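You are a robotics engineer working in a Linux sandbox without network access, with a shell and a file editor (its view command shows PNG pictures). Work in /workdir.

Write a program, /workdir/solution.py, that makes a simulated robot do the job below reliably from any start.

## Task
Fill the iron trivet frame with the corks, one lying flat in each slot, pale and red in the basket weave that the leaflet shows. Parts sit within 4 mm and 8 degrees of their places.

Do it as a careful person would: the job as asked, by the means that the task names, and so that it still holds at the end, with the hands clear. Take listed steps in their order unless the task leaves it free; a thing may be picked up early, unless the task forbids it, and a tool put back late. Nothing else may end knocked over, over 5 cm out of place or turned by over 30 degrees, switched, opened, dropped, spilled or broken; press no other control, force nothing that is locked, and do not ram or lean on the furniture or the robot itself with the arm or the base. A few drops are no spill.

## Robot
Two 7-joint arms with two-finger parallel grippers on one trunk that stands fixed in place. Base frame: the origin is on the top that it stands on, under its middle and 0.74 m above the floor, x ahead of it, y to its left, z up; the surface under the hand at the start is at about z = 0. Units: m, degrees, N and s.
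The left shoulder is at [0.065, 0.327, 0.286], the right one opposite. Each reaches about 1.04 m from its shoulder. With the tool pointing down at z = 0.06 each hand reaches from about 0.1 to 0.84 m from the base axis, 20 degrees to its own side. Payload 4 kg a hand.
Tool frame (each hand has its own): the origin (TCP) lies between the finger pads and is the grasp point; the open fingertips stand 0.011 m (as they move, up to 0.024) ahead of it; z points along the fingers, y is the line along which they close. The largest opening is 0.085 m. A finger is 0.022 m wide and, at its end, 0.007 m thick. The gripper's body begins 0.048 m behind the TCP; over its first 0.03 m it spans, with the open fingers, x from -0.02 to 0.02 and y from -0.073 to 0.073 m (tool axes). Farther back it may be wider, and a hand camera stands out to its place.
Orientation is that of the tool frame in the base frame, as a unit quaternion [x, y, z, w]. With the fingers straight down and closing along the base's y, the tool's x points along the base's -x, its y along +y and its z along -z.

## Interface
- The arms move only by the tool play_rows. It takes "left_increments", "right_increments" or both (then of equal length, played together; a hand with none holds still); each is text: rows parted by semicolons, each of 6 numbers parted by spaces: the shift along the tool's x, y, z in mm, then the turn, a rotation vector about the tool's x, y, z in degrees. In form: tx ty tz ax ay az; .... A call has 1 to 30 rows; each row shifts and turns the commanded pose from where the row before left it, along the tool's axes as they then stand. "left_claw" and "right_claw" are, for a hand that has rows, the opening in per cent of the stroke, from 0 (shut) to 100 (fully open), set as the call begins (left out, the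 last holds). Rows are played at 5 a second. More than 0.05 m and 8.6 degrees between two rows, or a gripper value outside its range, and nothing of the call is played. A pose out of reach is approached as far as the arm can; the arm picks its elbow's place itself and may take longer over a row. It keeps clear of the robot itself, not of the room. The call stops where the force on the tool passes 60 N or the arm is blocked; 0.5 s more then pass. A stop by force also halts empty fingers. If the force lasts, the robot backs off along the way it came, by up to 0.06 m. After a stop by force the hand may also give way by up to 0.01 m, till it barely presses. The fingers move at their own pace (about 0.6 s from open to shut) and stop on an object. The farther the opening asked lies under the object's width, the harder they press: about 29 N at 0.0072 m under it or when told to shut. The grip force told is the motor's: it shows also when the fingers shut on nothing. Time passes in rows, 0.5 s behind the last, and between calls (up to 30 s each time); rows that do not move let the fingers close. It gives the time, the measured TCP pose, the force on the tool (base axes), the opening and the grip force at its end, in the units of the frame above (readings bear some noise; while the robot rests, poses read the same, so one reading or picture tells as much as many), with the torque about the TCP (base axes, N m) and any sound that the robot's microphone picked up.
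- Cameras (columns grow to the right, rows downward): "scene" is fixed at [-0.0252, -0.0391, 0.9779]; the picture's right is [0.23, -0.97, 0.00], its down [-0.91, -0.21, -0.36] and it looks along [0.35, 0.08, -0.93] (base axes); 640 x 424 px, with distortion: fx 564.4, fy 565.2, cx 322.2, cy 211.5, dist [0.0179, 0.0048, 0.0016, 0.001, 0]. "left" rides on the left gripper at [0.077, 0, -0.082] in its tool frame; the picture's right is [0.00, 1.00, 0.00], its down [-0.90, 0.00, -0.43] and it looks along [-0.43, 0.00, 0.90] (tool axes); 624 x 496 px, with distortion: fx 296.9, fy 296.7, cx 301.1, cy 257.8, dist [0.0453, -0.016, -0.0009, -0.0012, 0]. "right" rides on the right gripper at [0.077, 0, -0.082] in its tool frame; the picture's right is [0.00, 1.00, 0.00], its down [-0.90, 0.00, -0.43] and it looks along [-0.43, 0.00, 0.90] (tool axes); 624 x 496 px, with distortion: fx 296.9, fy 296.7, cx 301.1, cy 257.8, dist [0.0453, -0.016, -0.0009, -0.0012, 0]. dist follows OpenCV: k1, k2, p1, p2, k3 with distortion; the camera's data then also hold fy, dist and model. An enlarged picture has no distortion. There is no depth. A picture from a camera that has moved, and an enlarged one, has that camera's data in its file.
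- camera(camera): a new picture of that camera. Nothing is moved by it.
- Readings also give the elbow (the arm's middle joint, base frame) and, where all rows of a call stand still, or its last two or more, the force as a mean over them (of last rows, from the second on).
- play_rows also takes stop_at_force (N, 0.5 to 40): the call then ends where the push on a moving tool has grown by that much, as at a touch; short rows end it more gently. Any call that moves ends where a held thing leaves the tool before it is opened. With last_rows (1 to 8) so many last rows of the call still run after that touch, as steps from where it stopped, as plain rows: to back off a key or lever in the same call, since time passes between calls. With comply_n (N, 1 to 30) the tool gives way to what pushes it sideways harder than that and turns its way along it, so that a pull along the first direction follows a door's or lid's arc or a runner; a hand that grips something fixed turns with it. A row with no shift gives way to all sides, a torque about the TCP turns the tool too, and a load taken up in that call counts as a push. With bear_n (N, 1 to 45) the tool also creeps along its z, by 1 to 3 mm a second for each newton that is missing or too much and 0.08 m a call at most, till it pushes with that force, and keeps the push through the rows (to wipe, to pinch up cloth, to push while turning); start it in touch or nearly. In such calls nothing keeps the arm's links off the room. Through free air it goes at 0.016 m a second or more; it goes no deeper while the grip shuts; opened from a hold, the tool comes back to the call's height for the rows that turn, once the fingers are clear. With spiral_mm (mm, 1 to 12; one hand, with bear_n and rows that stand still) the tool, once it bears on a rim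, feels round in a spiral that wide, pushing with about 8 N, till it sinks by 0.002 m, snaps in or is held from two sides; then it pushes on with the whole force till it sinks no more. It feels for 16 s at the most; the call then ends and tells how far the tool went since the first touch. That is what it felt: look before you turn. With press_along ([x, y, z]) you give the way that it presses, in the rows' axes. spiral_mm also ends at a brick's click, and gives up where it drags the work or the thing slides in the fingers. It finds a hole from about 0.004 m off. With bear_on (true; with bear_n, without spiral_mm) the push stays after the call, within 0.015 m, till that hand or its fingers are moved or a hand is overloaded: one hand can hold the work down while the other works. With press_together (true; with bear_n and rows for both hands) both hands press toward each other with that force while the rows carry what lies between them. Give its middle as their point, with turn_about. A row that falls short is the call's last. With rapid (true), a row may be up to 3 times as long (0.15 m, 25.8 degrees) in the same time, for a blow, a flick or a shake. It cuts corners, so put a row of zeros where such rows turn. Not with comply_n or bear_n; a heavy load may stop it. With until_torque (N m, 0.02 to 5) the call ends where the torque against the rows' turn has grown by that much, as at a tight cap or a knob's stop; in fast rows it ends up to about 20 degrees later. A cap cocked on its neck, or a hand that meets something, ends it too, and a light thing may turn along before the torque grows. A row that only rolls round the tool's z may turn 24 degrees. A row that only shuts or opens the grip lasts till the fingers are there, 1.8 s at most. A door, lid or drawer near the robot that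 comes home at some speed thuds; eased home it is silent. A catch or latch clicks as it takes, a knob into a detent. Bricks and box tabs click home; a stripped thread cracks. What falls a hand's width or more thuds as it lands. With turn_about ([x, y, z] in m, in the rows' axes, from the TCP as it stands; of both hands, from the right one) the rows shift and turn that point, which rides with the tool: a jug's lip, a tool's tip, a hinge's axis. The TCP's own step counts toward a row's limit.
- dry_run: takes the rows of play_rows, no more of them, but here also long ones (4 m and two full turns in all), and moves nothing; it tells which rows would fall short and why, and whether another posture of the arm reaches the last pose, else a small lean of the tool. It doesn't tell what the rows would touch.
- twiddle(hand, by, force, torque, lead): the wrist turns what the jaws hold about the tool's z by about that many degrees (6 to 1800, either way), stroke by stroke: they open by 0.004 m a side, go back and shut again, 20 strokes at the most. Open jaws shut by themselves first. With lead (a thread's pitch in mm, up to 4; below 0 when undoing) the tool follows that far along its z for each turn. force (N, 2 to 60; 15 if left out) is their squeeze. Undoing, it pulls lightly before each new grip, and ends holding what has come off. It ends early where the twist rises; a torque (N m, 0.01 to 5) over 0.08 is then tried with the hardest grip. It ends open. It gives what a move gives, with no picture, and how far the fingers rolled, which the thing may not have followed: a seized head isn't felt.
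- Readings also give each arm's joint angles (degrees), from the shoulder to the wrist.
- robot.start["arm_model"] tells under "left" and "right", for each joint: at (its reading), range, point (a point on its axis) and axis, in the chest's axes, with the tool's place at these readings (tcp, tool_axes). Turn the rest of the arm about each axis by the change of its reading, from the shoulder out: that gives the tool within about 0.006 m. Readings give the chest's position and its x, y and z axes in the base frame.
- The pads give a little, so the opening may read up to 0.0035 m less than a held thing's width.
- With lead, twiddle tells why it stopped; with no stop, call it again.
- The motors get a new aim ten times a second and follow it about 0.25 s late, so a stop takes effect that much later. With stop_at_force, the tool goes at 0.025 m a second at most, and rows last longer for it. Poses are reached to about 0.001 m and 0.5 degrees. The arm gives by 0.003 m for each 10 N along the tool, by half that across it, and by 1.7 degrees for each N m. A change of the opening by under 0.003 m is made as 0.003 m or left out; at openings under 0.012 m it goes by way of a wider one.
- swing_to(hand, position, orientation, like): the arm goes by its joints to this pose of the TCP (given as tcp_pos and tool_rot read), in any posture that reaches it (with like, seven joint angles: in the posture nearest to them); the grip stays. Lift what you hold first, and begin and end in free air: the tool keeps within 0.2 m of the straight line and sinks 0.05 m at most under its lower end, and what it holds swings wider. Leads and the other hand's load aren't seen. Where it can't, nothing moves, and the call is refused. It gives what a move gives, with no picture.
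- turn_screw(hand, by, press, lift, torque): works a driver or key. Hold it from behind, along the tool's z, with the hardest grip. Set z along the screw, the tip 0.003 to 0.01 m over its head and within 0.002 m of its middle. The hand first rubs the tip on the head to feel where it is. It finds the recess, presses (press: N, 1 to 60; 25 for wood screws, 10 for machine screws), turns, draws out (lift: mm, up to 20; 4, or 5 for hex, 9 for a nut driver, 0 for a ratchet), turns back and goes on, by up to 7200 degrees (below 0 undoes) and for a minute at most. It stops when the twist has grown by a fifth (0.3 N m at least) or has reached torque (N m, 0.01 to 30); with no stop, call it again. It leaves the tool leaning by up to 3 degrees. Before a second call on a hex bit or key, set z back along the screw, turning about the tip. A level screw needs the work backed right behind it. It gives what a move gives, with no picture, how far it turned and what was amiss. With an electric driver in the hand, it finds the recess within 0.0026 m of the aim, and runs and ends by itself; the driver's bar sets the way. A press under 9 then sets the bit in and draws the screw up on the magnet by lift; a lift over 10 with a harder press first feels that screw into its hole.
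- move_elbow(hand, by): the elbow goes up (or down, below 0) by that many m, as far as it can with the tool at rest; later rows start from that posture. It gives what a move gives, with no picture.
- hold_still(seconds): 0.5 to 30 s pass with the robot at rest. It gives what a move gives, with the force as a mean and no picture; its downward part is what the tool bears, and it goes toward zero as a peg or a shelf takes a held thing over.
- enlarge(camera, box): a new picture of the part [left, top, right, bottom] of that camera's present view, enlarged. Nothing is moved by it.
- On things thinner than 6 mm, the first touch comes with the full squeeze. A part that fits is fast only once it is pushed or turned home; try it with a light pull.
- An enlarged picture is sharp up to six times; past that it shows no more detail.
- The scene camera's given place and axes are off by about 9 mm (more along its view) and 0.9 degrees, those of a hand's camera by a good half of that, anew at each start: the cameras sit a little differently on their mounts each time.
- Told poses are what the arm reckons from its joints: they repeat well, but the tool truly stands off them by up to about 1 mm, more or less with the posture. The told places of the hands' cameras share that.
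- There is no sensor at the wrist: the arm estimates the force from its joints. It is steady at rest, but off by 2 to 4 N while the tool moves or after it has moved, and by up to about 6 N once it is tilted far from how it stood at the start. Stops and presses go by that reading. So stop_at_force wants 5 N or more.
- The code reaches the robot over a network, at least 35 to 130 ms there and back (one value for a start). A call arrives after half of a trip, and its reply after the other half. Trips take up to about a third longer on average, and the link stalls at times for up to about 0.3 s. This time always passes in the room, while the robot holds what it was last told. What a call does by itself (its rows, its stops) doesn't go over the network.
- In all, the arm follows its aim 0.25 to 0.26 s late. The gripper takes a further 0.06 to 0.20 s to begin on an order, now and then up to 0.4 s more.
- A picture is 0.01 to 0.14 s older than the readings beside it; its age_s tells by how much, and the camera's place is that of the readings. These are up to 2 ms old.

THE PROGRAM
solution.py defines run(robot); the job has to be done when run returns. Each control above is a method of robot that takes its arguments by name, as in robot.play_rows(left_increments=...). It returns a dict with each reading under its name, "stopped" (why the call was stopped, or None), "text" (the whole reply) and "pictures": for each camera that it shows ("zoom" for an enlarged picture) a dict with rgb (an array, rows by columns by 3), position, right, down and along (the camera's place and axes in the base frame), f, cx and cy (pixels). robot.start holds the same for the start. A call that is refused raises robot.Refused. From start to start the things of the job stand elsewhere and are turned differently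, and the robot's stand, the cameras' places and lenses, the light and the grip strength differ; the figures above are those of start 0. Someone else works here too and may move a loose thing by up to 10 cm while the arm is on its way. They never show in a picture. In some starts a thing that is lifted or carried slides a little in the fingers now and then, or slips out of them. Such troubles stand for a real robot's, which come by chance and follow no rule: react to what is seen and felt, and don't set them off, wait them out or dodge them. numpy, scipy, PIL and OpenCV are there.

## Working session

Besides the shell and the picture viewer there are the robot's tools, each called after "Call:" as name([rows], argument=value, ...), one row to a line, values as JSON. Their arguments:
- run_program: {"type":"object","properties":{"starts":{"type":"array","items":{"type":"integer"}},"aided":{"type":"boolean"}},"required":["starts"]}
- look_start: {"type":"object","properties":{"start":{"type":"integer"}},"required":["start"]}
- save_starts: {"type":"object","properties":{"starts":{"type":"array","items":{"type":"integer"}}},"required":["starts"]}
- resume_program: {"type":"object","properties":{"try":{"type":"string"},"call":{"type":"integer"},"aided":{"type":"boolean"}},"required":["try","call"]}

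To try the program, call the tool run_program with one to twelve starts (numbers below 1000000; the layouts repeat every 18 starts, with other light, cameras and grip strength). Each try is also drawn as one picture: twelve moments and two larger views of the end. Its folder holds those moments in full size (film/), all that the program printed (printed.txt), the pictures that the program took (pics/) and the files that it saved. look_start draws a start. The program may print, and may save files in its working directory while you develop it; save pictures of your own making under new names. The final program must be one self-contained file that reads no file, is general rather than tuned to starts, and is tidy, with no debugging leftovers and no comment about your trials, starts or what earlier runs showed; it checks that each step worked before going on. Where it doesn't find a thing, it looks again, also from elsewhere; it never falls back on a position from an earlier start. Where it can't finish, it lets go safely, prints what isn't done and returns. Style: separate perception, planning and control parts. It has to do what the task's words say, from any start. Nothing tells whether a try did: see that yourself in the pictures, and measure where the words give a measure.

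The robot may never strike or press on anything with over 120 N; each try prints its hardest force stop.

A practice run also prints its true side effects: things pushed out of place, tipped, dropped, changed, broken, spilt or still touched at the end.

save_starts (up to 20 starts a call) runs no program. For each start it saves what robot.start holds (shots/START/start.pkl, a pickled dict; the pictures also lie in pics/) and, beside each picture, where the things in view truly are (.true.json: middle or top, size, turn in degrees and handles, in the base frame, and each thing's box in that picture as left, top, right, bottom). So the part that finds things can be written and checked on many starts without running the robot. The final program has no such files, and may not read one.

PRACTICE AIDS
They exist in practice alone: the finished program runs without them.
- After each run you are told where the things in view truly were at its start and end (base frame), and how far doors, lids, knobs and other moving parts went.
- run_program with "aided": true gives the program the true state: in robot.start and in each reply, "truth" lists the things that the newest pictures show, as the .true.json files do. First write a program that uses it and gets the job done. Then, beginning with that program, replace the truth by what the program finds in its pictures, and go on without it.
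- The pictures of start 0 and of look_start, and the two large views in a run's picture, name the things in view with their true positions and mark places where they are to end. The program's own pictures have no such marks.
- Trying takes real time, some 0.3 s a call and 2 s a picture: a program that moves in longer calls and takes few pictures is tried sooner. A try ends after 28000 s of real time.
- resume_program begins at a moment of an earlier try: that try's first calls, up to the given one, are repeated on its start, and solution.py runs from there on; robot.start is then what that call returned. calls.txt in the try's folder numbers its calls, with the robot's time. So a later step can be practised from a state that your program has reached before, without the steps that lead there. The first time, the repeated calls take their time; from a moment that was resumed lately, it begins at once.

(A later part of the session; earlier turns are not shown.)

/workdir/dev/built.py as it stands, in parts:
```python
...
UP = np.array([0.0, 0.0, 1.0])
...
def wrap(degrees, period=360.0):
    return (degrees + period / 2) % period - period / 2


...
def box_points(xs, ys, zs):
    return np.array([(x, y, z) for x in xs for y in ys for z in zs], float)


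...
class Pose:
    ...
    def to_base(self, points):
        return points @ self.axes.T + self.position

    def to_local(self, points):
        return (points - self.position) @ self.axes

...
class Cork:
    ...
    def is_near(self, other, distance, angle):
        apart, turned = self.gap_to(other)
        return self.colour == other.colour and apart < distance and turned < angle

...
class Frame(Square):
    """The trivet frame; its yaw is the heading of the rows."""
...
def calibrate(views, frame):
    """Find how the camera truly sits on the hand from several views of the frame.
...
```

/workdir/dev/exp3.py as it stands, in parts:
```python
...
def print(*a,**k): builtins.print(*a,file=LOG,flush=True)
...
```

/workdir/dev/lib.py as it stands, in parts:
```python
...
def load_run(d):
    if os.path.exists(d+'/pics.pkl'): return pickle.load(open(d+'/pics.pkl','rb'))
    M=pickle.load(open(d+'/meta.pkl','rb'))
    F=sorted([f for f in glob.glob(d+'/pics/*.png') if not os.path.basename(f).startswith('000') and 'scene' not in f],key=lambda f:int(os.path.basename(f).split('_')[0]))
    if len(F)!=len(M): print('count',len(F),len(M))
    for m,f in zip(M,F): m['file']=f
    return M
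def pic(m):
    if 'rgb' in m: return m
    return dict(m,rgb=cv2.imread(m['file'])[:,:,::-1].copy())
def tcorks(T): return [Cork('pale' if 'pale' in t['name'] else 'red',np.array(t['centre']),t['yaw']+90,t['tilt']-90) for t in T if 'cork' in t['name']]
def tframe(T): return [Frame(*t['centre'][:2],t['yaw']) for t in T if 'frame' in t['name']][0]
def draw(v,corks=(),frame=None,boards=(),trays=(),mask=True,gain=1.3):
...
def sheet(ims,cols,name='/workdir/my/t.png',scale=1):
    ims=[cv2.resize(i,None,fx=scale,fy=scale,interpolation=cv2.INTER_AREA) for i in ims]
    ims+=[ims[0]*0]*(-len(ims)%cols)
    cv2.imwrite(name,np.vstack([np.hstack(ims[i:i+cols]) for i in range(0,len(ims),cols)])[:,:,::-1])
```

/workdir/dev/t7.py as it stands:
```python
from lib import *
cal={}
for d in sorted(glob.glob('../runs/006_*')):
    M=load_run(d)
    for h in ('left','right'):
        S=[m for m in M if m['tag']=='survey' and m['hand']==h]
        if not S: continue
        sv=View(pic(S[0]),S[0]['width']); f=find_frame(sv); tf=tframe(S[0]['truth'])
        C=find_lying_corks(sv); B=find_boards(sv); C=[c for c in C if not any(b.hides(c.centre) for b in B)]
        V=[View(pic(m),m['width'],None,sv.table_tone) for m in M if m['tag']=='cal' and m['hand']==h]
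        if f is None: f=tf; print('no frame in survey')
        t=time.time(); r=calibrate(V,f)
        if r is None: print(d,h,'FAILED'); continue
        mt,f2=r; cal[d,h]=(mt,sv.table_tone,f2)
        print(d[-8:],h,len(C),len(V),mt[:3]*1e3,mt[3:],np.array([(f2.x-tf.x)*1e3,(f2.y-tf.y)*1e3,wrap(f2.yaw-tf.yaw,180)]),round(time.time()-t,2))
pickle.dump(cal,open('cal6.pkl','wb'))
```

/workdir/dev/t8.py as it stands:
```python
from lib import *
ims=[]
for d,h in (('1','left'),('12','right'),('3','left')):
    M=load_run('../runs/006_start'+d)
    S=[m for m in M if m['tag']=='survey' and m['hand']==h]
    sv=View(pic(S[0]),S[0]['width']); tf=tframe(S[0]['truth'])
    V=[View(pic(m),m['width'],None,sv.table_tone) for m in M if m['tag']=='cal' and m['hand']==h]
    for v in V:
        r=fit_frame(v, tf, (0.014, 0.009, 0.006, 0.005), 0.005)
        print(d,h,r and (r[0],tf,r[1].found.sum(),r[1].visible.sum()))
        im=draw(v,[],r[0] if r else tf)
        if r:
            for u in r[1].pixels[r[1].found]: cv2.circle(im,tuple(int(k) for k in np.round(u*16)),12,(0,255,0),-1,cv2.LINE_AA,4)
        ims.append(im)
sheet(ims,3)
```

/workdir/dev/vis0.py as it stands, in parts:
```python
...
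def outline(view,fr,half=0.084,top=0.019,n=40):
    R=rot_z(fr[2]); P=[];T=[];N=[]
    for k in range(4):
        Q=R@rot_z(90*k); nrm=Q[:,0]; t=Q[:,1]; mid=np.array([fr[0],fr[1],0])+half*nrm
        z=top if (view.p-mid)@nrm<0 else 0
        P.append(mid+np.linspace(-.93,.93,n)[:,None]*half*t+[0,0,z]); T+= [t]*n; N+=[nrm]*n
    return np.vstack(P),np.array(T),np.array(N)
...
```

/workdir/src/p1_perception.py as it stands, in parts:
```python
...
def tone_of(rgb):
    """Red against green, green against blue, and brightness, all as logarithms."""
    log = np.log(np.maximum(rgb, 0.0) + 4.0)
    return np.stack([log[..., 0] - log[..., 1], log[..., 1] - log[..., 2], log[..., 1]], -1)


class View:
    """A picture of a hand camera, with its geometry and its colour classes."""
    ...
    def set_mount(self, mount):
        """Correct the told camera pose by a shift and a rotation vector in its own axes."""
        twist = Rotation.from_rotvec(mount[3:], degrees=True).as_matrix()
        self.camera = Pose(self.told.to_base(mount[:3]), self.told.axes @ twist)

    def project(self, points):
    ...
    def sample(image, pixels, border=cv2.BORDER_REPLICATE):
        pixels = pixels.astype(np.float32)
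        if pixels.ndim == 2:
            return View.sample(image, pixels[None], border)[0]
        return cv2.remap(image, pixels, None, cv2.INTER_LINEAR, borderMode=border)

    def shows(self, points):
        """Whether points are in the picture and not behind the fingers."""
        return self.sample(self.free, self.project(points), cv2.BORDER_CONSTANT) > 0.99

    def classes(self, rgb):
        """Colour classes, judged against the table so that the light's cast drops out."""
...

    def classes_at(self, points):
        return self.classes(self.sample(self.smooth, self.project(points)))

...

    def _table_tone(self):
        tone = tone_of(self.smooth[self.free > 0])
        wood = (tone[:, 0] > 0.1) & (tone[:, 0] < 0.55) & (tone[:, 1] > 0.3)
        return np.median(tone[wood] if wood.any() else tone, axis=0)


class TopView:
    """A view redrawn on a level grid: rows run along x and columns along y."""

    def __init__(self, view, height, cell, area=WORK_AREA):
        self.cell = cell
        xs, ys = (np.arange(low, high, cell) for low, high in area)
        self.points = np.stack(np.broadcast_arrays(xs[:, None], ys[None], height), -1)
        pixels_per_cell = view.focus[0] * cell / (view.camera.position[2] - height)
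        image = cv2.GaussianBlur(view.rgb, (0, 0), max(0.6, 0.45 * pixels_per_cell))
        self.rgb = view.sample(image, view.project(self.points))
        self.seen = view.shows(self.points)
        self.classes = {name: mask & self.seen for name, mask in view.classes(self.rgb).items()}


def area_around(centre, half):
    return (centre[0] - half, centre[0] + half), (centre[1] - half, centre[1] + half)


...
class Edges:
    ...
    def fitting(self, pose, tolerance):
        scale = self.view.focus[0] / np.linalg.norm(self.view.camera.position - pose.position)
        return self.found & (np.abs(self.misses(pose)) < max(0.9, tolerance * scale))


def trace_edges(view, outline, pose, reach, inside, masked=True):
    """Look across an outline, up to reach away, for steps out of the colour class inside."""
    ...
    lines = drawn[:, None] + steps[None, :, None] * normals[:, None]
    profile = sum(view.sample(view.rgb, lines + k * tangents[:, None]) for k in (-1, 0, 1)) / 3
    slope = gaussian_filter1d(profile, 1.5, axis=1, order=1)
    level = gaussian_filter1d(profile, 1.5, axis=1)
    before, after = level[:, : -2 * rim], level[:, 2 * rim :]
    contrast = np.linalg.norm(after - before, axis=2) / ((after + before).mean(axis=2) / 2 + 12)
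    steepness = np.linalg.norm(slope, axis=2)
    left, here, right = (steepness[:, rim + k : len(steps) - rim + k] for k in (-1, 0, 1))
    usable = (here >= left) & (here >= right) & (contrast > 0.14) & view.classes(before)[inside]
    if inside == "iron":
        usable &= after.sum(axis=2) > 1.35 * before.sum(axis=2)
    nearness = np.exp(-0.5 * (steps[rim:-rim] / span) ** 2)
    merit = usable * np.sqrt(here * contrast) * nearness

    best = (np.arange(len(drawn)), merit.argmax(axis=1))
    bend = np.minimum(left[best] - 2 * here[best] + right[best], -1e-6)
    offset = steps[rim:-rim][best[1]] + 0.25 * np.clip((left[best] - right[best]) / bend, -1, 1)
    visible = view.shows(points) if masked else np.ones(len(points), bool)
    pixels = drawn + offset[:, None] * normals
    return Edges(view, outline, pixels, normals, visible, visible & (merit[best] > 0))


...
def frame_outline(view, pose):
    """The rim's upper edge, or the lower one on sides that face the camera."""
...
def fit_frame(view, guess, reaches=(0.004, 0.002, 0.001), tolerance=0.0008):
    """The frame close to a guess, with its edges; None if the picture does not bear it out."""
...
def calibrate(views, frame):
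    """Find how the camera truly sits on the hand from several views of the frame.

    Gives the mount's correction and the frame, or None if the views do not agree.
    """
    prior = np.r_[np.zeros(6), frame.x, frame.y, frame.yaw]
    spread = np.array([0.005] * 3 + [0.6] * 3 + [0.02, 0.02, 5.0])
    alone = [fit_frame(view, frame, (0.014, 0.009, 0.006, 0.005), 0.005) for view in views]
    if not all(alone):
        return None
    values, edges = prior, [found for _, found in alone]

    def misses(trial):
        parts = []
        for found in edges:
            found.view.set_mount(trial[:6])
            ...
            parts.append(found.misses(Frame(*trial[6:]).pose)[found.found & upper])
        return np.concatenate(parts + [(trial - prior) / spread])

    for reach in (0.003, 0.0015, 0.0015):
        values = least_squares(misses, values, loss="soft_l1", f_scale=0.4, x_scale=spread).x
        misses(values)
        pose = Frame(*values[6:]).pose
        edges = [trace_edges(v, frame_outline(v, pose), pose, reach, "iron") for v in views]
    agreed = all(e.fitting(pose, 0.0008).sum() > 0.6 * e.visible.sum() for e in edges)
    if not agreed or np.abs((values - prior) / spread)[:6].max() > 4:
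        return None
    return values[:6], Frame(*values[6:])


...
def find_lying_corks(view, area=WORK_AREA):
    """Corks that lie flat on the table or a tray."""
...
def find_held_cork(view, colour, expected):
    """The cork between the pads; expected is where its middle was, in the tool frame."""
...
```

```bash
cd /workdir; python3 - <<'EOF'
p='src/p1_perception.py'; s=open(p).read()
s=s.replace('''    usable = (here >= left) & (here >= right) & (contrast > 0.14) & view.classes(before)[inside]
    if inside == "iron":
        usable &= after.sum(axis=2) > 1.35 * before.sum(axis=2)
''','''    usable = (here >= left) & (here >= right) & (contrast > 0.14)
    usable &= view.leaves(inside, before, after)
''')
s=s.replace('''    def classes_at(self, points):''','''    def leaves(self, inside, before, after):
        """Whether steps from one colour to another lead off a cork, or off the iron."""
        if inside != "iron":
            return self.classes(before)[inside]
        inner, outer = tone_of(before) - self.table_tone, tone_of(after) - self.table_tone
        grey = (inner[..., 0] > -0.35) & (inner[..., 0] < 0.0) & (inner[..., 1] < -0.12)
        wooden = (np.abs(outer[..., 0]) < 0.15) & (outer[..., 1] > -0.2)
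        return grey & wooden & (outer[..., 2] - inner[..., 2] > 0.2)

    def classes_at(self, points):''')
a=s.index('    def _table_tone'); b=s.index('class TopView')
s=s[:a]+'''    def _table_tone(self):
        points = box_points(np.arange(0.05, 0.5, 0.005), np.arange(-0.35, 0.5, 0.005), [0.0])
        tone = tone_of(self.sample(self.smooth, self.project(points)))
        wood = self.shows(points) & (tone[:, 0] > 0.15) & (tone[:, 0] < 0.5) & (tone[:, 1] > 0.3)
        return np.median(tone[wood] if wood.any() else tone, axis=0)


'''+s[b:]
open(p,'w').write(s)
EOF
cd dev; python3 t7.py; python3 t8.py
```

```text
no frame in survey
6_start1 left 8 3 [ -3.59   2.71 -12.99] [ 0.18 -0.04 -0.31] [ 0.97 -1.95  1.26] 0.13
6_start1 right 12 3 [-0.26 -1.45  5.39] [ 0.64  0.19 -0.46] [ 0.09 -0.68  0.65] 0.1
no frame in survey
_start12 left 8 3 [ 1.39  2.1  -0.44] [ 0.58  0.46 -0.15] [ 0.01 -0.52 -0.35] 0.1
_start12 right 12 3 [ 0.55  5.44 -5.04] [0.47 0.08 0.04] [ 1.14  0.35 -0.26] 0.11
no frame in survey
_start13 left 9 3 [-1.42 -2.49  4.42] [-0.22  0.36 -0.21] [1.75 0.25 1.07] 0.1
_start13 right 11 3 [ -0.78  -0.21 -10.26] [ 0.07 -0.69  0.1 ] [0.1  0.94 0.28] 0.13
no frame in survey
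_start14 left 9 3 [-0.11 -2.06 -4.99] [-0.37 -0.22 -0.59] [-0.78  0.13  0.16] 0.1
../runs/006_start14 right FAILED
../runs/006_start3 left FAILED
1 left (Frame(x=np.float64(0.4133650055103613), y=np.float64(0.006992042810681682), yaw=np.float64(171.9882715016672)), Frame(x=0.409, y=0.01, yaw=171.0), np.int64(70), np.int64(138))
1 left (Frame(x=np.float64(0.4099317395645827), y=np.float64(0.012056093644968525), yaw=np.float64(171.94434635413265)), Frame(x=0.409, y=0.01, yaw=171.0), np.int64(118), np.int64(144))
1 left (Frame(x=np.float64(0.4120920939428548), y=np.float64(0.012219073812015275), yaw=np.float64(172.02073794759806)), Frame(x=0.409, y=0.01, yaw=171.0), np.int64(69), np.int64(136))
12 right (Frame(x=np.float64(0.23204860524278817), y=np.float64(0.0022717956586277683), yaw=np.float64(88.83454304110887)), Frame(x=0.232, y=0.002, yaw=89.0), np.int64(129), np.int64(136))
12 right (Frame(x=np.float64(0.2306764805294064), y=np.float64(0.0035050792427442534), yaw=np.float64(89.14305828940924)), Frame(x=0.232, y=0.002, yaw=89.0), np.int64(134), np.int64(144))
12 right (Frame(x=np.float64(0.22970920906222028), y=np.float64(0.007370852765294619), yaw=np.float64(89.15304400243312)), Frame(x=0.232, y=0.002, yaw=89.0), np.int64(82), np.int64(133))
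3 left (Frame(x=np.float64(0.3238514281402967), y=np.float64(0.503068849965481), yaw=np.float64(-89.82314716769623)), Frame(x=0.325, y=0.501, yaw=-90.0), np.int64(97), np.int64(134))
3 left (Frame(x=np.float64(0.32549460051159973), y=np.float64(0.5034710855440807), yaw=np.float64(-89.83314309525903)), Frame(x=0.325, y=0.501, yaw=-90.0), np.int64(113), np.int64(144))
3 left (Frame(x=np.float64(0.32712615517822374), y=np.float64(0.5024442191746727), yaw=np.float64(-89.80960682123494)), Frame(x=0.325, y=0.501, yaw=-90.0), np.int64(75), np.int64(131))
```

```bash
cd /workdir; python3 - <<'EOF'
p='src/p1_perception.py'; s=open(p).read()
a=s.index('    alone = [fit_frame(view'); b=s.index('    agreed = all(')
s=s[:a]+'''    values, edges = prior, []

    def misses(trial):
        parts = []
        for found in edges:
            found.view.set_mount(trial[:6])
            upper = found.outline.points[:, 2] > 0
            parts.append(found.misses(Frame(*trial[6:]).pose)[found.found & upper])
        return np.concatenate(parts + [(trial - prior) / spread])

    for reach in (0.025, 0.015, 0.006, 0.003, 0.0015):
        pose = Frame(*values[6:]).pose
        edges = [trace_edges(v, frame_outline(v, pose), pose, reach, "iron") for v in views]
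        values = least_squares(misses, values, loss="cauchy", f_scale=250 * reach, x_scale=spread).x
        misses(values)
    pose = Frame(*values[6:]).pose
'''+s[b:]
s=s.replace('''    visible = view.shows(points) if masked else np.ones(len(points), bool)
    pixels = drawn + offset[:, None] * normals
''','''    pixels = drawn + offset[:, None] * normals
    visible = view.is_free(drawn) & view.is_free(pixels) if masked else np.ones(len(points), bool)
''')
s=s.replace('''    def shows(self, points):
        """Whether points are in the picture and not behind the fingers."""
        return self.sample(self.free, self.project(points), cv2.BORDER_CONSTANT) > 0.99
''','''    def is_free(self, pixels):
        """Whether pixels are in the picture and not on the fingers."""
        return self.sample(self.free, pixels, cv2.BORDER_CONSTANT) > 0.99

    def shows(self, points):
        return self.is_free(self.project(points))
''')
open(p,'w').write(s)
EOF
cd dev; python3 t7.py
cat > t10.py <<'EOF'
from lib import *
cal=pickle.load(open('cal6.pkl','rb'))
for d in sorted(glob.glob('../runs/006_*')):
    M=load_run(d); E={'left':[],'right':[]}; miss=0
    for m in M:
        if 'hover' not in m['tag']: continue
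        mt,tone,f=cal[d,m['hand']]; v=View(pic(m),m['width'],mt,tone)
        tgt=v.tool.position+0.022*v.tool.axes[:,2]-0.07*UP
        t=min(tcorks(m['truth']),key=lambda c:np.linalg.norm(c.centre-tgt))
        t0=time.time(); C=find_lying_corks(v,area_around(tgt,0.06)); dt=time.time()-t0
        C=[c for c in C if c.is_near(t,0.01,10)]
        if not C: miss+=1; print('miss',d,m['tag']); continue
        c=C[0]; e=v.tool.axes.T@(c.centre-t.centre)*1e3
        E[m['hand']].append((*e,wrap(c.yaw-t.yaw,180),c.support))
    for h in E:
        if E[h]: a=np.array(E[h]); print(d[-8:],h,len(a),'mean',a.mean(0),'sd',a.std(0),'max',np.abs(a).max(0)[:4],'minsup',a[:,4].min().round(2),round(dt,2))
EOF
python3 t10.py
```

```text
no frame in survey
6_start1 left 8 3 [ -3.46   2.74 -12.98] [ 0.18 -0.05 -0.41] [ 0.98 -1.94  1.35] 0.1
6_start1 right 12 3 [-0.21 -1.43  5.39] [ 0.65  0.19 -0.53] [ 0.09 -0.68  0.71] 0.09
no frame in survey
_start12 left 8 3 [ 1.39  2.06 -0.45] [ 0.57  0.47 -0.2 ] [ 0.01 -0.52 -0.31] 0.1
_start12 right 12 3 [ 0.44  5.28 -5.13] [0.44 0.08 0.14] [ 1.11  0.28 -0.37] 0.1
no frame in survey
_start13 left 9 3 [-1.44 -2.52  4.39] [-0.22  0.36 -0.2 ] [1.73 0.24 1.06] 0.1
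_start13 right 11 3 [ -0.76  -0.2  -10.25] [ 0.07 -0.69  0.09] [0.1  0.93 0.3 ] 0.09
no frame in survey
_start14 left 9 3 [-0.06 -2.07 -4.99] [-0.38 -0.22 -0.65] [-0.78  0.13  0.21] 0.08
_start14 right 11 3 [-1.66  2.55 -9.9 ] [-0.07  0.46 -0.14] [-0.92 -1.14  0.17] 0.09
../runs/006_start3 left FAILED
6_start1 left 8 mean [-0.28 -0.09 -0.34  1.21  0.99] sd [1.2  0.85 0.49 0.36 0.02] max [1.81 1.64 1.27 1.6 ] minsup 0.94 0.02
6_start1 right 7 mean [-0.35 -0.47  0.01  0.48  0.99] sd [0.49 0.62 0.13 0.35 0.01] max [1.11 1.25 0.31 0.82] minsup 0.96 0.02
_start12 left 8 mean [-0.37 -0.23 -0.02  0.23  0.99] sd [0.54 0.57 0.07 0.28 0.01] max [1.23 0.99 0.12 0.74] minsup 0.96 0.03
_start12 right 7 mean [-0.75  0.5  -0.18  0.13  1.  ] sd [0.33 0.41 0.14 0.24 0.01] max [1.29 1.06 0.44 0.48] minsup 0.98 0.03
_start13 left 8 mean [-0.63  0.19 -0.08  0.75  0.97] sd [0.8  0.75 0.1  0.28 0.05] max [1.77 1.23 0.26 1.12] minsup 0.88 0.03
_start13 right 7 mean [-0.07  0.31  0.07 -0.2   0.99] sd [0.55 0.49 0.26 0.35 0.01] max [0.98 0.86 0.69 0.83] minsup 0.96 0.03
_start14 left 8 mean [ 0.36 -0.03  0.08  0.22  0.99] sd [0.42 0.84 0.29 0.22 0.01] max [0.76 1.28 0.6  0.62] minsup 0.96 0.03
_start14 right 7 mean [ 0.68 -0.32  0.23  0.29  0.99] sd [0.48 0.86 0.39 0.31 0.02] max [1.42 1.36 1.15 0.84] minsup 0.96 0.03Traceback (most recent call last):
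  File "/workdir/dev/t10.py", line 7, in <module>
    mt,tone,f=cal[d,m['hand']]; v=View(pic(m),m['width'],mt,tone)
              ~~~^^^^^^^^^^^^^
KeyError: ('../runs/006_start3', 'left')
```

```bash
cd /workdir/dev; cat > t8.py <<'EOF'
from lib import *
ims=[]
for d,h in (('3','left'),('1','left')):
    M=load_run('../runs/006_start'+d)
    S=[m for m in M if m['tag']=='survey' and m['hand']==h]
    sv=View(pic(S[0]),S[0]['width']); tf=tframe(S[0]['truth'])
    V=[View(pic(m),m['width'],None,sv.table_tone) for m in M if m['tag']=='cal' and m['hand']==h]
    print(calibrate(V,tf))
    for v in V:
        r=fit_frame(v, tf)
        print(d,h,r and (r[0],r[1].found.sum(),r[1].visible.sum()))
        im=draw(v,[],r[0] if r else tf)
        if r:
            for u in r[1].pixels[r[1].found]: cv2.circle(im,tuple(int(k) for k in np.round(u*16)),12,(0,255,0),-1,cv2.LINE_AA,4)
            e=r[1]; print(np.array([np.median(e.misses(r[0].pose)[e.found&(e.outline.sides==s)]) for s in range(4)]))
        ims.append(im[:400,130:530])
    v=V[0]
    for side in range(4):
        e=fit_frame(v,tf)[1]; i=side*36+18
        print(side); print(tone_of(v.sample(v.rgb,e.pixels[i]+np.arange(-4,5)[:,None]*e.normals[i])).T-v.table_tone[:,None])
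sheet(ims,3,scale=1.5)
EOF
python3 t8.py
```

```text
None
3 left (Frame(x=np.float64(0.32470767530213396), y=np.float64(0.5012444412521058), yaw=np.float64(-89.90495669986805)), np.int64(96), np.int64(136))
[0.09 0.16 0.03 0.02]
3 left (Frame(x=np.float64(0.3246879978853114), y=np.float64(0.5012694178679162), yaw=np.float64(-89.88981091028589)), np.int64(93), np.int64(144))
[-0.11 -0.35 -0.01 -0.01]
3 left (Frame(x=np.float64(0.324716531316336), y=np.float64(0.5012658124619807), yaw=np.float64(-89.86617374288352)), np.int64(71), np.int64(131))
[-0.05 -0.09 -0.   -0.03]
0
[[-0.17 -0.17 -0.19 -0.13 -0.1  -0.07 -0.05  0.01  0.03]
 [-0.42 -0.37 -0.34 -0.38 -0.37 -0.21 -0.09 -0.01  0.05]
 [-0.86 -0.84 -0.83 -0.88 -0.93 -0.91 -0.79 -0.8  -0.79]]
1
[[-0.17 -0.19 -0.17 -0.16 -0.09 -0.03 -0.05 -0.01 -0.02]
 [-0.43 -0.42 -0.39 -0.34 -0.31 -0.2   0.    0.12  0.14]
 [-0.9  -0.89 -0.94 -0.95 -0.99 -0.97 -0.9  -0.9  -0.85]]
2
[[-0.18 -0.2  -0.21 -0.15 -0.08 -0.04 -0.01  0.01  0.01]
 [-0.44 -0.42 -0.37 -0.24 -0.16 -0.11 -0.01  0.02  0.01]
 [-0.78 -0.8  -0.83 -0.85 -0.52 -0.28 -0.28 -0.27 -0.26]]
3
[[-0.19 -0.2  -0.2  -0.14 -0.11 -0.08 -0.03 -0.02 -0.01]
 [-0.44 -0.43 -0.41 -0.34 -0.23 -0.13 -0.05 -0.04 -0.05]
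 [-0.51 -0.49 -0.51 -0.54 -0.37 -0.25 -0.26 -0.23 -0.2 ]]
(array([-0.  ,  0.  , -0.01,  0.18, -0.05, -0.41]), Frame(x=np.float64(0.40997694039739196), y=np.float64(0.008057374569108338), yaw=np.float64(172.35282016267985)))
1 left (Frame(x=np.float64(0.40996915595534944), y=np.float64(0.008039263647141928), yaw=np.float64(172.3322733126994)), np.int64(116), np.int64(141))
[-0.03 -0.1  -0.21 -0.13]
1 left (Frame(x=np.float64(0.4100229924016232), y=np.float64(0.0080986360998103), yaw=np.float64(172.32412735380703)), np.int64(124), np.int64(144))
[-0.03 -0.04 -0.06 -0.03]
1 left (Frame(x=np.float64(0.40995993335944414), y=np.float64(0.008053459646624659), yaw=np.float64(172.35419927759673)), np.int64(118), np.int64(140))
[0.04 0.07 0.07 0.21]
0
[[-0.2  -0.21 -0.19 -0.15 -0.1  -0.07 -0.04 -0.03 -0.02]
 [-0.42 -0.42 -0.38 -0.32 -0.25 -0.18 -0.13 -0.1  -0.1 ]
 [-0.43 -0.43 -0.41 -0.38 -0.24 -0.12 -0.09 -0.08 -0.07]]
1
[[-0.24 -0.23 -0.2  -0.11 -0.07 -0.05 -0.02 -0.01 -0.02]
 [-0.42 -0.41 -0.35 -0.25 -0.17 -0.14 -0.1  -0.07 -0.07]
 [-0.58 -0.58 -0.61 -0.59 -0.29 -0.06 -0.04 -0.03  0.  ]]
2
[[-0.19 -0.19 -0.2  -0.2  -0.15 -0.08 -0.04  0.    0.02]
 [-0.41 -0.4  -0.4  -0.39 -0.34 -0.23 -0.1  -0.    0.06]
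 [-0.77 -0.76 -0.74 -0.76 -0.81 -0.82 -0.74 -0.7  -0.69]]
3
[[-0.2  -0.2  -0.16 -0.08 -0.03 -0.    0.01  0.02  0.03]
 [-0.39 -0.39 -0.34 -0.23 -0.11 -0.03  0.02  0.04  0.05]
 [-0.7  -0.7  -0.74 -0.78 -0.58 -0.45 -0.39 -0.36 -0.35]]
```

View /workdir/my/t.png

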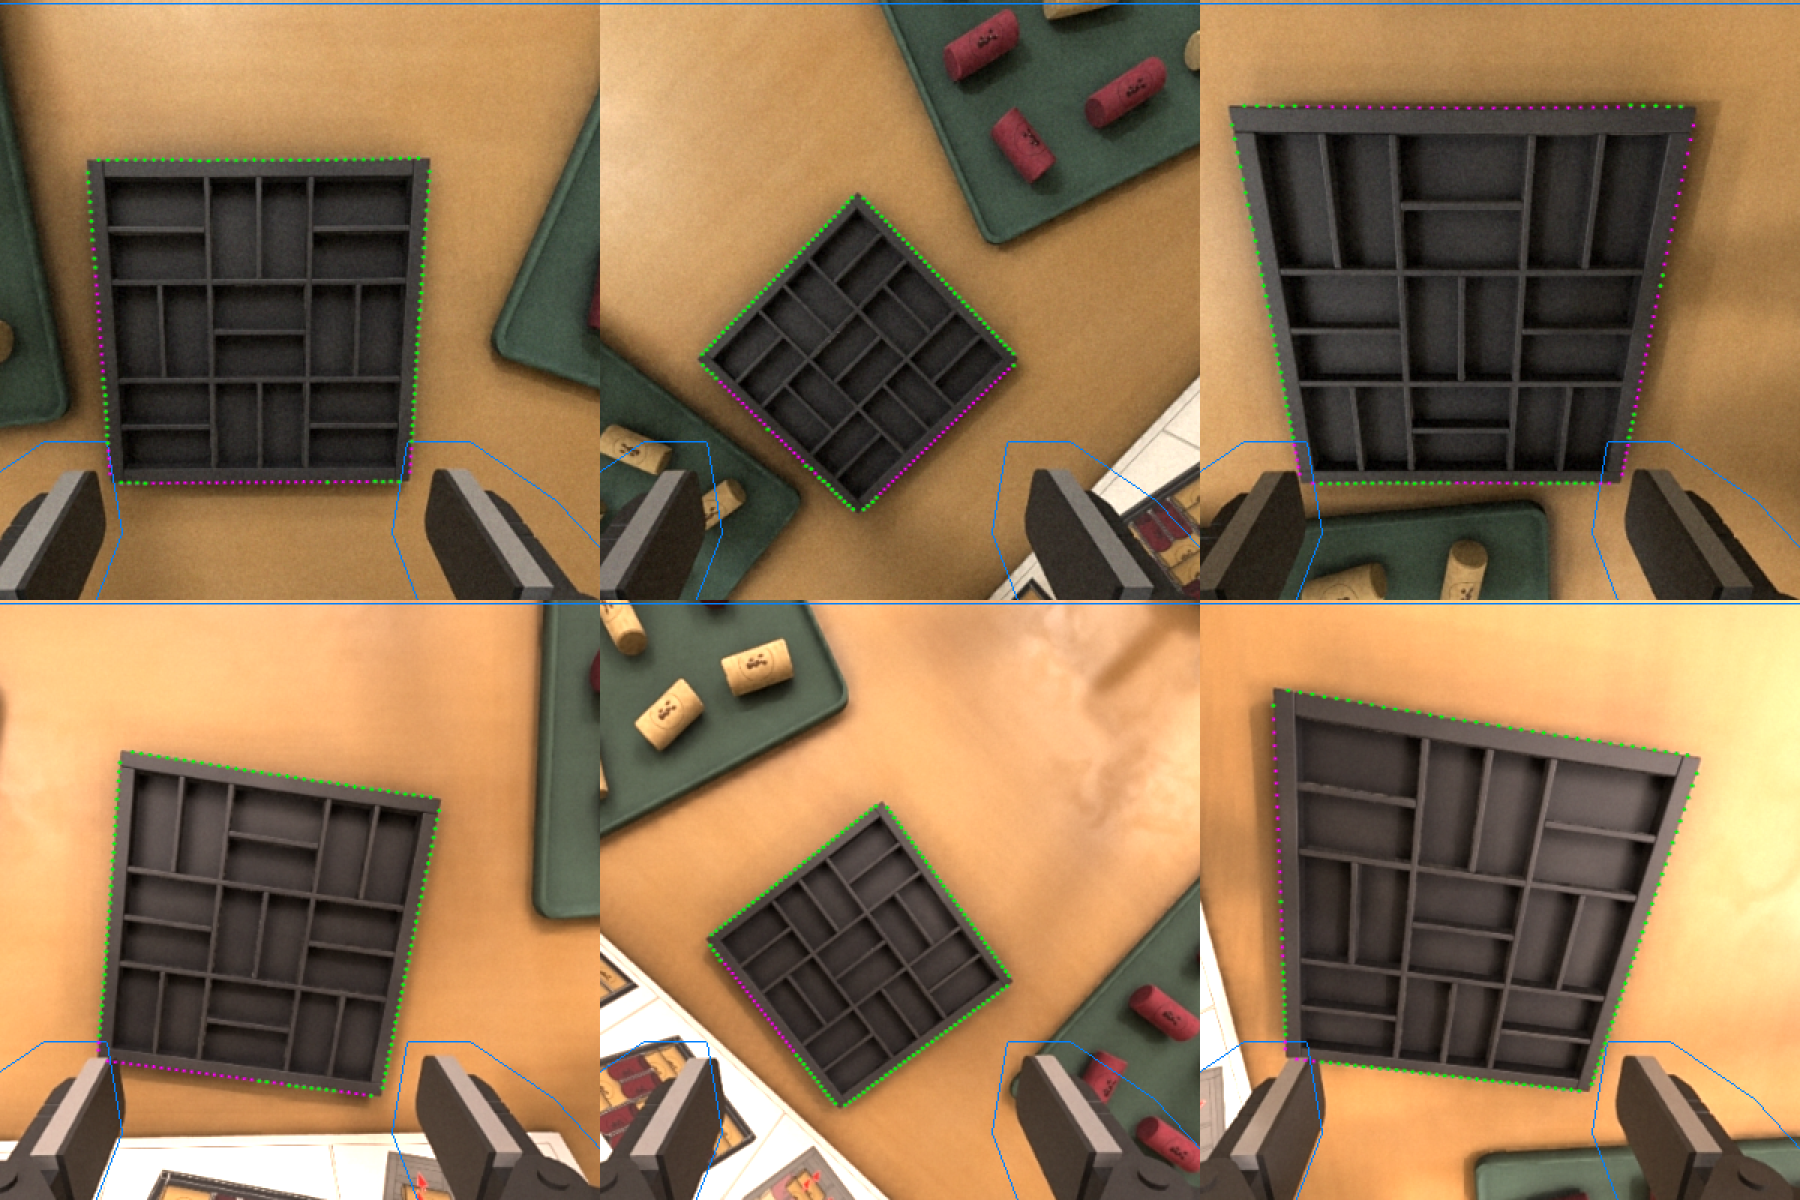

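```bash
cd /workdir; python3 - <<'EOF'
p='src/p1_perception.py'; s=open(p).read()
s=s.replace("return grey & wooden & (outer[..., 2] - inner[..., 2] > 0.2)","return grey & wooden & (outer[..., 1] - inner[..., 1] > 0.15)")
s=s.replace("(contrast > 0.14)","(contrast > 0.12)")
open(p,'w').write(s)
EOF
cd dev; python3 t7.py; python3 t10.py
cat > t11.py <<'EOF'
from lib import *
cal=pickle.load(open('cal6.pkl','rb'))
ims=[]
for d in sorted(glob.glob('../runs/006_*')):
    M=load_run(d); E={}
    for m in M:
        tag=m['tag'].split()[-1]
        if tag not in ('lifted','over','low'): continue
        mt,tone,f=cal[d,m['hand']]; v=View(pic(m),m['width'],mt,tone)
        t=min(tcorks(m['truth']),key=lambda c:np.linalg.norm(c.centre-v.tool.to_base(np.array([0,0,0.022]))))
        t0=time.time(); c=find_held_cork(v,t.colour,np.array([0,0,0.022])); dt=time.time()-t0
        r=None
        if c is None: print('no held',d,m['tag'],t.colour,v.tool.to_local(t.centre)*1e3)
        else: E.setdefault((m['hand'],'held'),[]).append((*(v.tool.axes.T@(c.centre-t.centre)*1e3),c.support,v.tool.to_local(c.centre)[1]*1e3))
        if tag!='lifted':
            r=fit_frame(v,f)
            if r is None: print('no frame',d,m['tag'])
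            else:
                g=r[0]; e=r[1]
                E.setdefault((m['hand'],'frame '+tag),[]).append((*(v.tool.axes.T@[g.x-f.x,g.y-f.y,0]*1e3)[:2],g.yaw-f.yaw,e.fitting(g.pose,0.0008).sum(),e.visible.sum()))
        if (c is None or (r is None and tag!='lifted')) and len(ims)<9: ims.append(draw(v,[c] if c else [],f))
    for k in E:
        a=np.array(E[k]); print(d[-8:],k,len(a),'mean',a.mean(0),'sd',a.std(0),'min',a.min(0)[3:])
if ims: sheet(ims,3)
EOF
python3 t11.py
```

```text
no frame in survey
6_start1 left 8 3 [ -3.52   2.72 -12.94] [ 0.18 -0.04 -0.42] [ 1.   -1.95  1.37] 0.1
6_start1 right 12 3 [-0.24 -1.41  5.4 ] [ 0.65  0.19 -0.51] [ 0.1  -0.67  0.69] 0.08
no frame in survey
_start12 left 8 3 [ 1.39  2.07 -0.44] [ 0.58  0.46 -0.16] [ 0.   -0.52 -0.34] 0.09
_start12 right 12 3 [ 0.43  4.78 -5.31] [0.35 0.06 0.15] [ 1.    0.16 -0.39] 0.09
no frame in survey
_start13 left 9 3 [-1.53 -2.45  4.4 ] [-0.2   0.38 -0.14] [1.72 0.24 1.02] 0.08
_start13 right 11 3 [ -0.2   -1.29 -10.54] [-0.11 -0.85  0.02] [-0.2   0.71  0.34] 0.09
no frame in survey
_start14 left 9 3 [-0.04 -2.05 -4.96] [-0.37 -0.23 -0.69] [-0.75  0.15  0.24] 0.09
_start14 right 11 3 [-1.69  2.69 -9.88] [-0.04  0.48 -0.28] [-0.93 -1.1   0.32] 0.1
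6_start3 left 15 3 [-2.45 -0.63 -1.48] [-0.41  0.06  0.14] [-0.49  0.1   0.08] 0.11
6_start1 left 8 mean [-0.26 -0.11 -0.33  1.21  0.99] sd [1.2  0.85 0.48 0.37 0.02] max [1.83 1.65 1.25 1.61] minsup 0.94 0.02
6_start1 right 7 mean [-0.36 -0.49  0.01  0.46  0.99] sd [0.49 0.62 0.13 0.35 0.01] max [1.12 1.27 0.31 0.81] minsup 0.96 0.02
_start12 left 8 mean [-0.36 -0.25 -0.02  0.19  0.99] sd [0.54 0.57 0.07 0.28 0.01] max [1.22 1.01 0.12 0.69] minsup 0.96 0.03
_start12 right 7 mean [-0.56  0.42 -0.15  0.11  1.  ] sd [0.32 0.41 0.12 0.24 0.01] max [1.08 0.98 0.37 0.47] minsup 0.98 0.03
_start13 left 8 mean [-0.64  0.14 -0.08  0.69  0.97] sd [0.8  0.75 0.09 0.28 0.05] max [1.77 1.27 0.25 1.07] minsup 0.88 0.03
_start13 right 7 mean [ 0.39  0.34  0.14 -0.14  1.  ] sd [0.49 0.49 0.32 0.36 0.01] max [1.28 0.88 0.89 0.76] minsup 0.98 0.03
_start14 left 8 mean [ 0.35 -0.01  0.08  0.27  0.99] sd [0.42 0.85 0.29 0.22 0.01] max [0.76 1.28 0.61 0.66] minsup 0.98 0.03
_start14 right 7 mean [ 0.66 -0.23  0.23  0.42  0.99] sd [0.47 0.88 0.39 0.27 0.01] max [1.41 1.52 1.14 0.87] minsup 0.96 0.03
6_start3 left 15 mean [ 0.49 -0.22 -0.03  0.38  0.98] sd [0.39 0.44 0.12 0.3  0.03] max [1.05 0.99 0.31 0.86] minsup 0.88 0.02
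no frame ../runs/006_start1 0 low
no held ../runs/006_start1 4 over pale [ 0.15  0.18 21.43]
no frame ../runs/006_start1 4 low
no held ../runs/006_start1 5 over pale [ 1.02  0.   22.51]
no frame ../runs/006_start1 6 low
no frame ../runs/006_start1 7 over
no frame ../runs/006_start1 7 low
no held ../runs/006_start1 9 low pale [-1.73  0.44 20.9 ]
no held ../runs/006_start1 12 lifted pale [-0.04 -0.37 21.34]
6_start1 ('right', 'held') 19 mean [-2.67 -0.52  1.87  0.86 -0.07] sd [2.17 0.66 2.03 0.08 0.49] min [ 0.65 -0.6 ]
6_start1 ('right', 'frame over') 7 mean [-1.03  0.06 -0.06 69.86 98.  ] sd [ 0.8   0.31  0.09 13.39  7.05] min [53. 83.]
6_start1 ('right', 'frame low') 4 mean [-0.81  0.02 -0.03 55.5  80.25] sd [0.12 0.22 0.03 9.23 6.06] min [46. 72.]
6_start1 ('left', 'held') 22 mean [-1.26 -0.24  2.07  0.87  0.37] sd [1.05 0.94 0.88 0.06 0.19] min [ 0.77 -0.  ]
6_start1 ('left', 'frame over') 7 mean [ -0.58   1.27   0.07  82.71 100.14] sd [ 1.1   0.8   0.08 11.58  9.7 ] min [63. 84.]
6_start1 ('left', 'frame low') 7 mean [-0.92  1.36  0.07 68.57 88.57] sd [ 1.25  0.68  0.07 13.14  9.26] min [54. 73.]
no held ../runs/006_start12 1 low pale [-0.14 -0.02 22.7 ]
no held ../runs/006_start12 5 lifted pale [-0.17 -0.45 21.18]
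no frame ../runs/006_start12 10 over
_start12 ('right', 'held') 19 mean [-1.25  0.62  1.34  0.9   0.54] sd [0.9  0.65 0.96 0.05 0.18] min [ 0.81 -0.03]
_start12 ('right', 'frame over') 7 mean [-0.22  0.18 -0.12 68.86 84.43] sd [ 0.91  0.21  0.09 13.85 11.93] min [48. 69.]
_start12 ('right', 'frame low') 7 mean [-0.21  0.34 -0.12 52.29 64.14] sd [ 0.95  0.22  0.12 11.83 12.69] min [36. 47.]
_start12 ('left', 'held') 24 mean [-1.53  0.08  1.49  0.91  0.23] sd [1.06 0.52 1.3  0.06 0.21] min [ 0.81 -0.23]
_start12 ('left', 'frame over') 7 mean [ -0.72   0.2   -0.02  83.   101.43] sd [ 0.85  0.22  0.07 12.51 10.07] min [64. 82.]
_start12 ('left', 'frame low') 8 mean [-0.89  0.23 -0.03 70.62 85.88] sd [ 1.02  0.34  0.05 13.38 11.25] min [54. 73.]
no held ../runs/006_start13 3 lifted red [-0.27 -0.74 23.38]
no held ../runs/006_start13 4 low pale [ 0.42 -0.57 22.32]
no frame ../runs/006_start13 6 low
no frame ../runs/006_start13 10 over
_start13 ('right', 'held') 19 mean [-0.25  0.28  1.24  0.93  0.08] sd [0.98 0.52 0.79 0.05 0.14] min [ 0.83 -0.22]
_start13 ('right', 'frame over') 7 mean [ -0.93   0.14  -0.05  87.14 100.86] sd [ 0.96  0.25  0.04 19.78  6.73] min [49. 89.]
_start13 ('right', 'frame low') 6 mean [-1.29  0.09 -0.05 78.   90.17] sd [ 1.13  0.28  0.07 11.25  2.48] min [58. 86.]
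_start13 ('left', 'held') 24 mean [-1.92  0.58  1.26  0.87 -0.07] sd [1.27 0.66 1.3  0.06 0.25] min [ 0.77 -0.36]
_start13 ('left', 'frame over') 7 mean [-0.76 -0.46 -0.06 77.43 94.29] sd [ 1.03  0.4   0.11 22.53 17.77] min [56. 71.]
_start13 ('left', 'frame low') 8 mean [-0.38 -0.47 -0.02 63.12 78.38] sd [ 0.63  0.41  0.16 19.   20.96] min [38. 47.]
no held ../runs/006_start14 0 low pale [ 1.58  0.06 22.22]
no frame ../runs/006_start14 0 low
no held ../runs/006_start14 1 over pale [ 0.72  0.46 22.05]
no frame ../runs/006_start14 4 over
no frame ../runs/006_start14 4 low
no held ../runs/006_start14 5 low pale [ 1.11  0.34 22.76]
no frame ../runs/006_start14 5 low
no frame ../runs/006_start14 7 over
no frame ../runs/006_start14 7 low
no held ../runs/006_start14 12 low pale [-1.91 -0.03 28.3 ]
no held ../runs/006_start14 13 lifted pale [ 0.39 -0.11 21.81]
_start14 ('right', 'held') 18 mean [-1.75 -0.33  1.55  0.9  -0.04] sd [2.63 1.15 2.58 0.08 0.54] min [ 0.65 -0.7 ]
_start14 ('right', 'frame over') 6 mean [-1.75  0.34  0.11 64.67 98.67] sd [0.73 0.4  0.06 8.94 7.2 ] min [53. 85.]
_start14 ('right', 'frame low') 4 mean [-1.47 -0.12  0.03 50.25 81.75] sd [0.81 0.3  0.18 6.61 6.42] min [40. 72.]
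_start14 ('left', 'held') 22 mean [-0.9   0.22  1.18  0.87  0.23] sd [1.78 0.58 1.87 0.07 0.31] min [ 0.73 -0.23]
_start14 ('left', 'frame over') 7 mean [-0.9   0.05  0.   74.29 97.57] sd [ 1.03  0.16  0.07 16.28 15.42] min [57. 77.]
_start14 ('left', 'frame low') 7 mean [-1.04  0.21  0.03 60.86 79.71] sd [ 0.99  0.23  0.16 18.02 18.86] min [39. 53.]
no held ../runs/006_start3 1 lifted pale [ 0.38 -0.24 21.37]
no frame ../runs/006_start3 10 over
6_start3 ('left', 'held') 44 mean [-0.37  0.12  0.97  0.91 -0.22] sd [1.19 0.51 1.4  0.07 0.23] min [ 0.71 -0.59]
6_start3 ('left', 'frame over') 14 mean [-0.33  0.05  0.01 85.29 97.36] sd [ 0.98  0.25  0.08 21.79 12.44] min [43. 73.]
6_start3 ('left', 'frame low') 15 mean [-0.33  0.06  0.02 66.2  79.53] sd [ 1.13  0.34  0.06 19.03 15.01] min [42. 50.]
```

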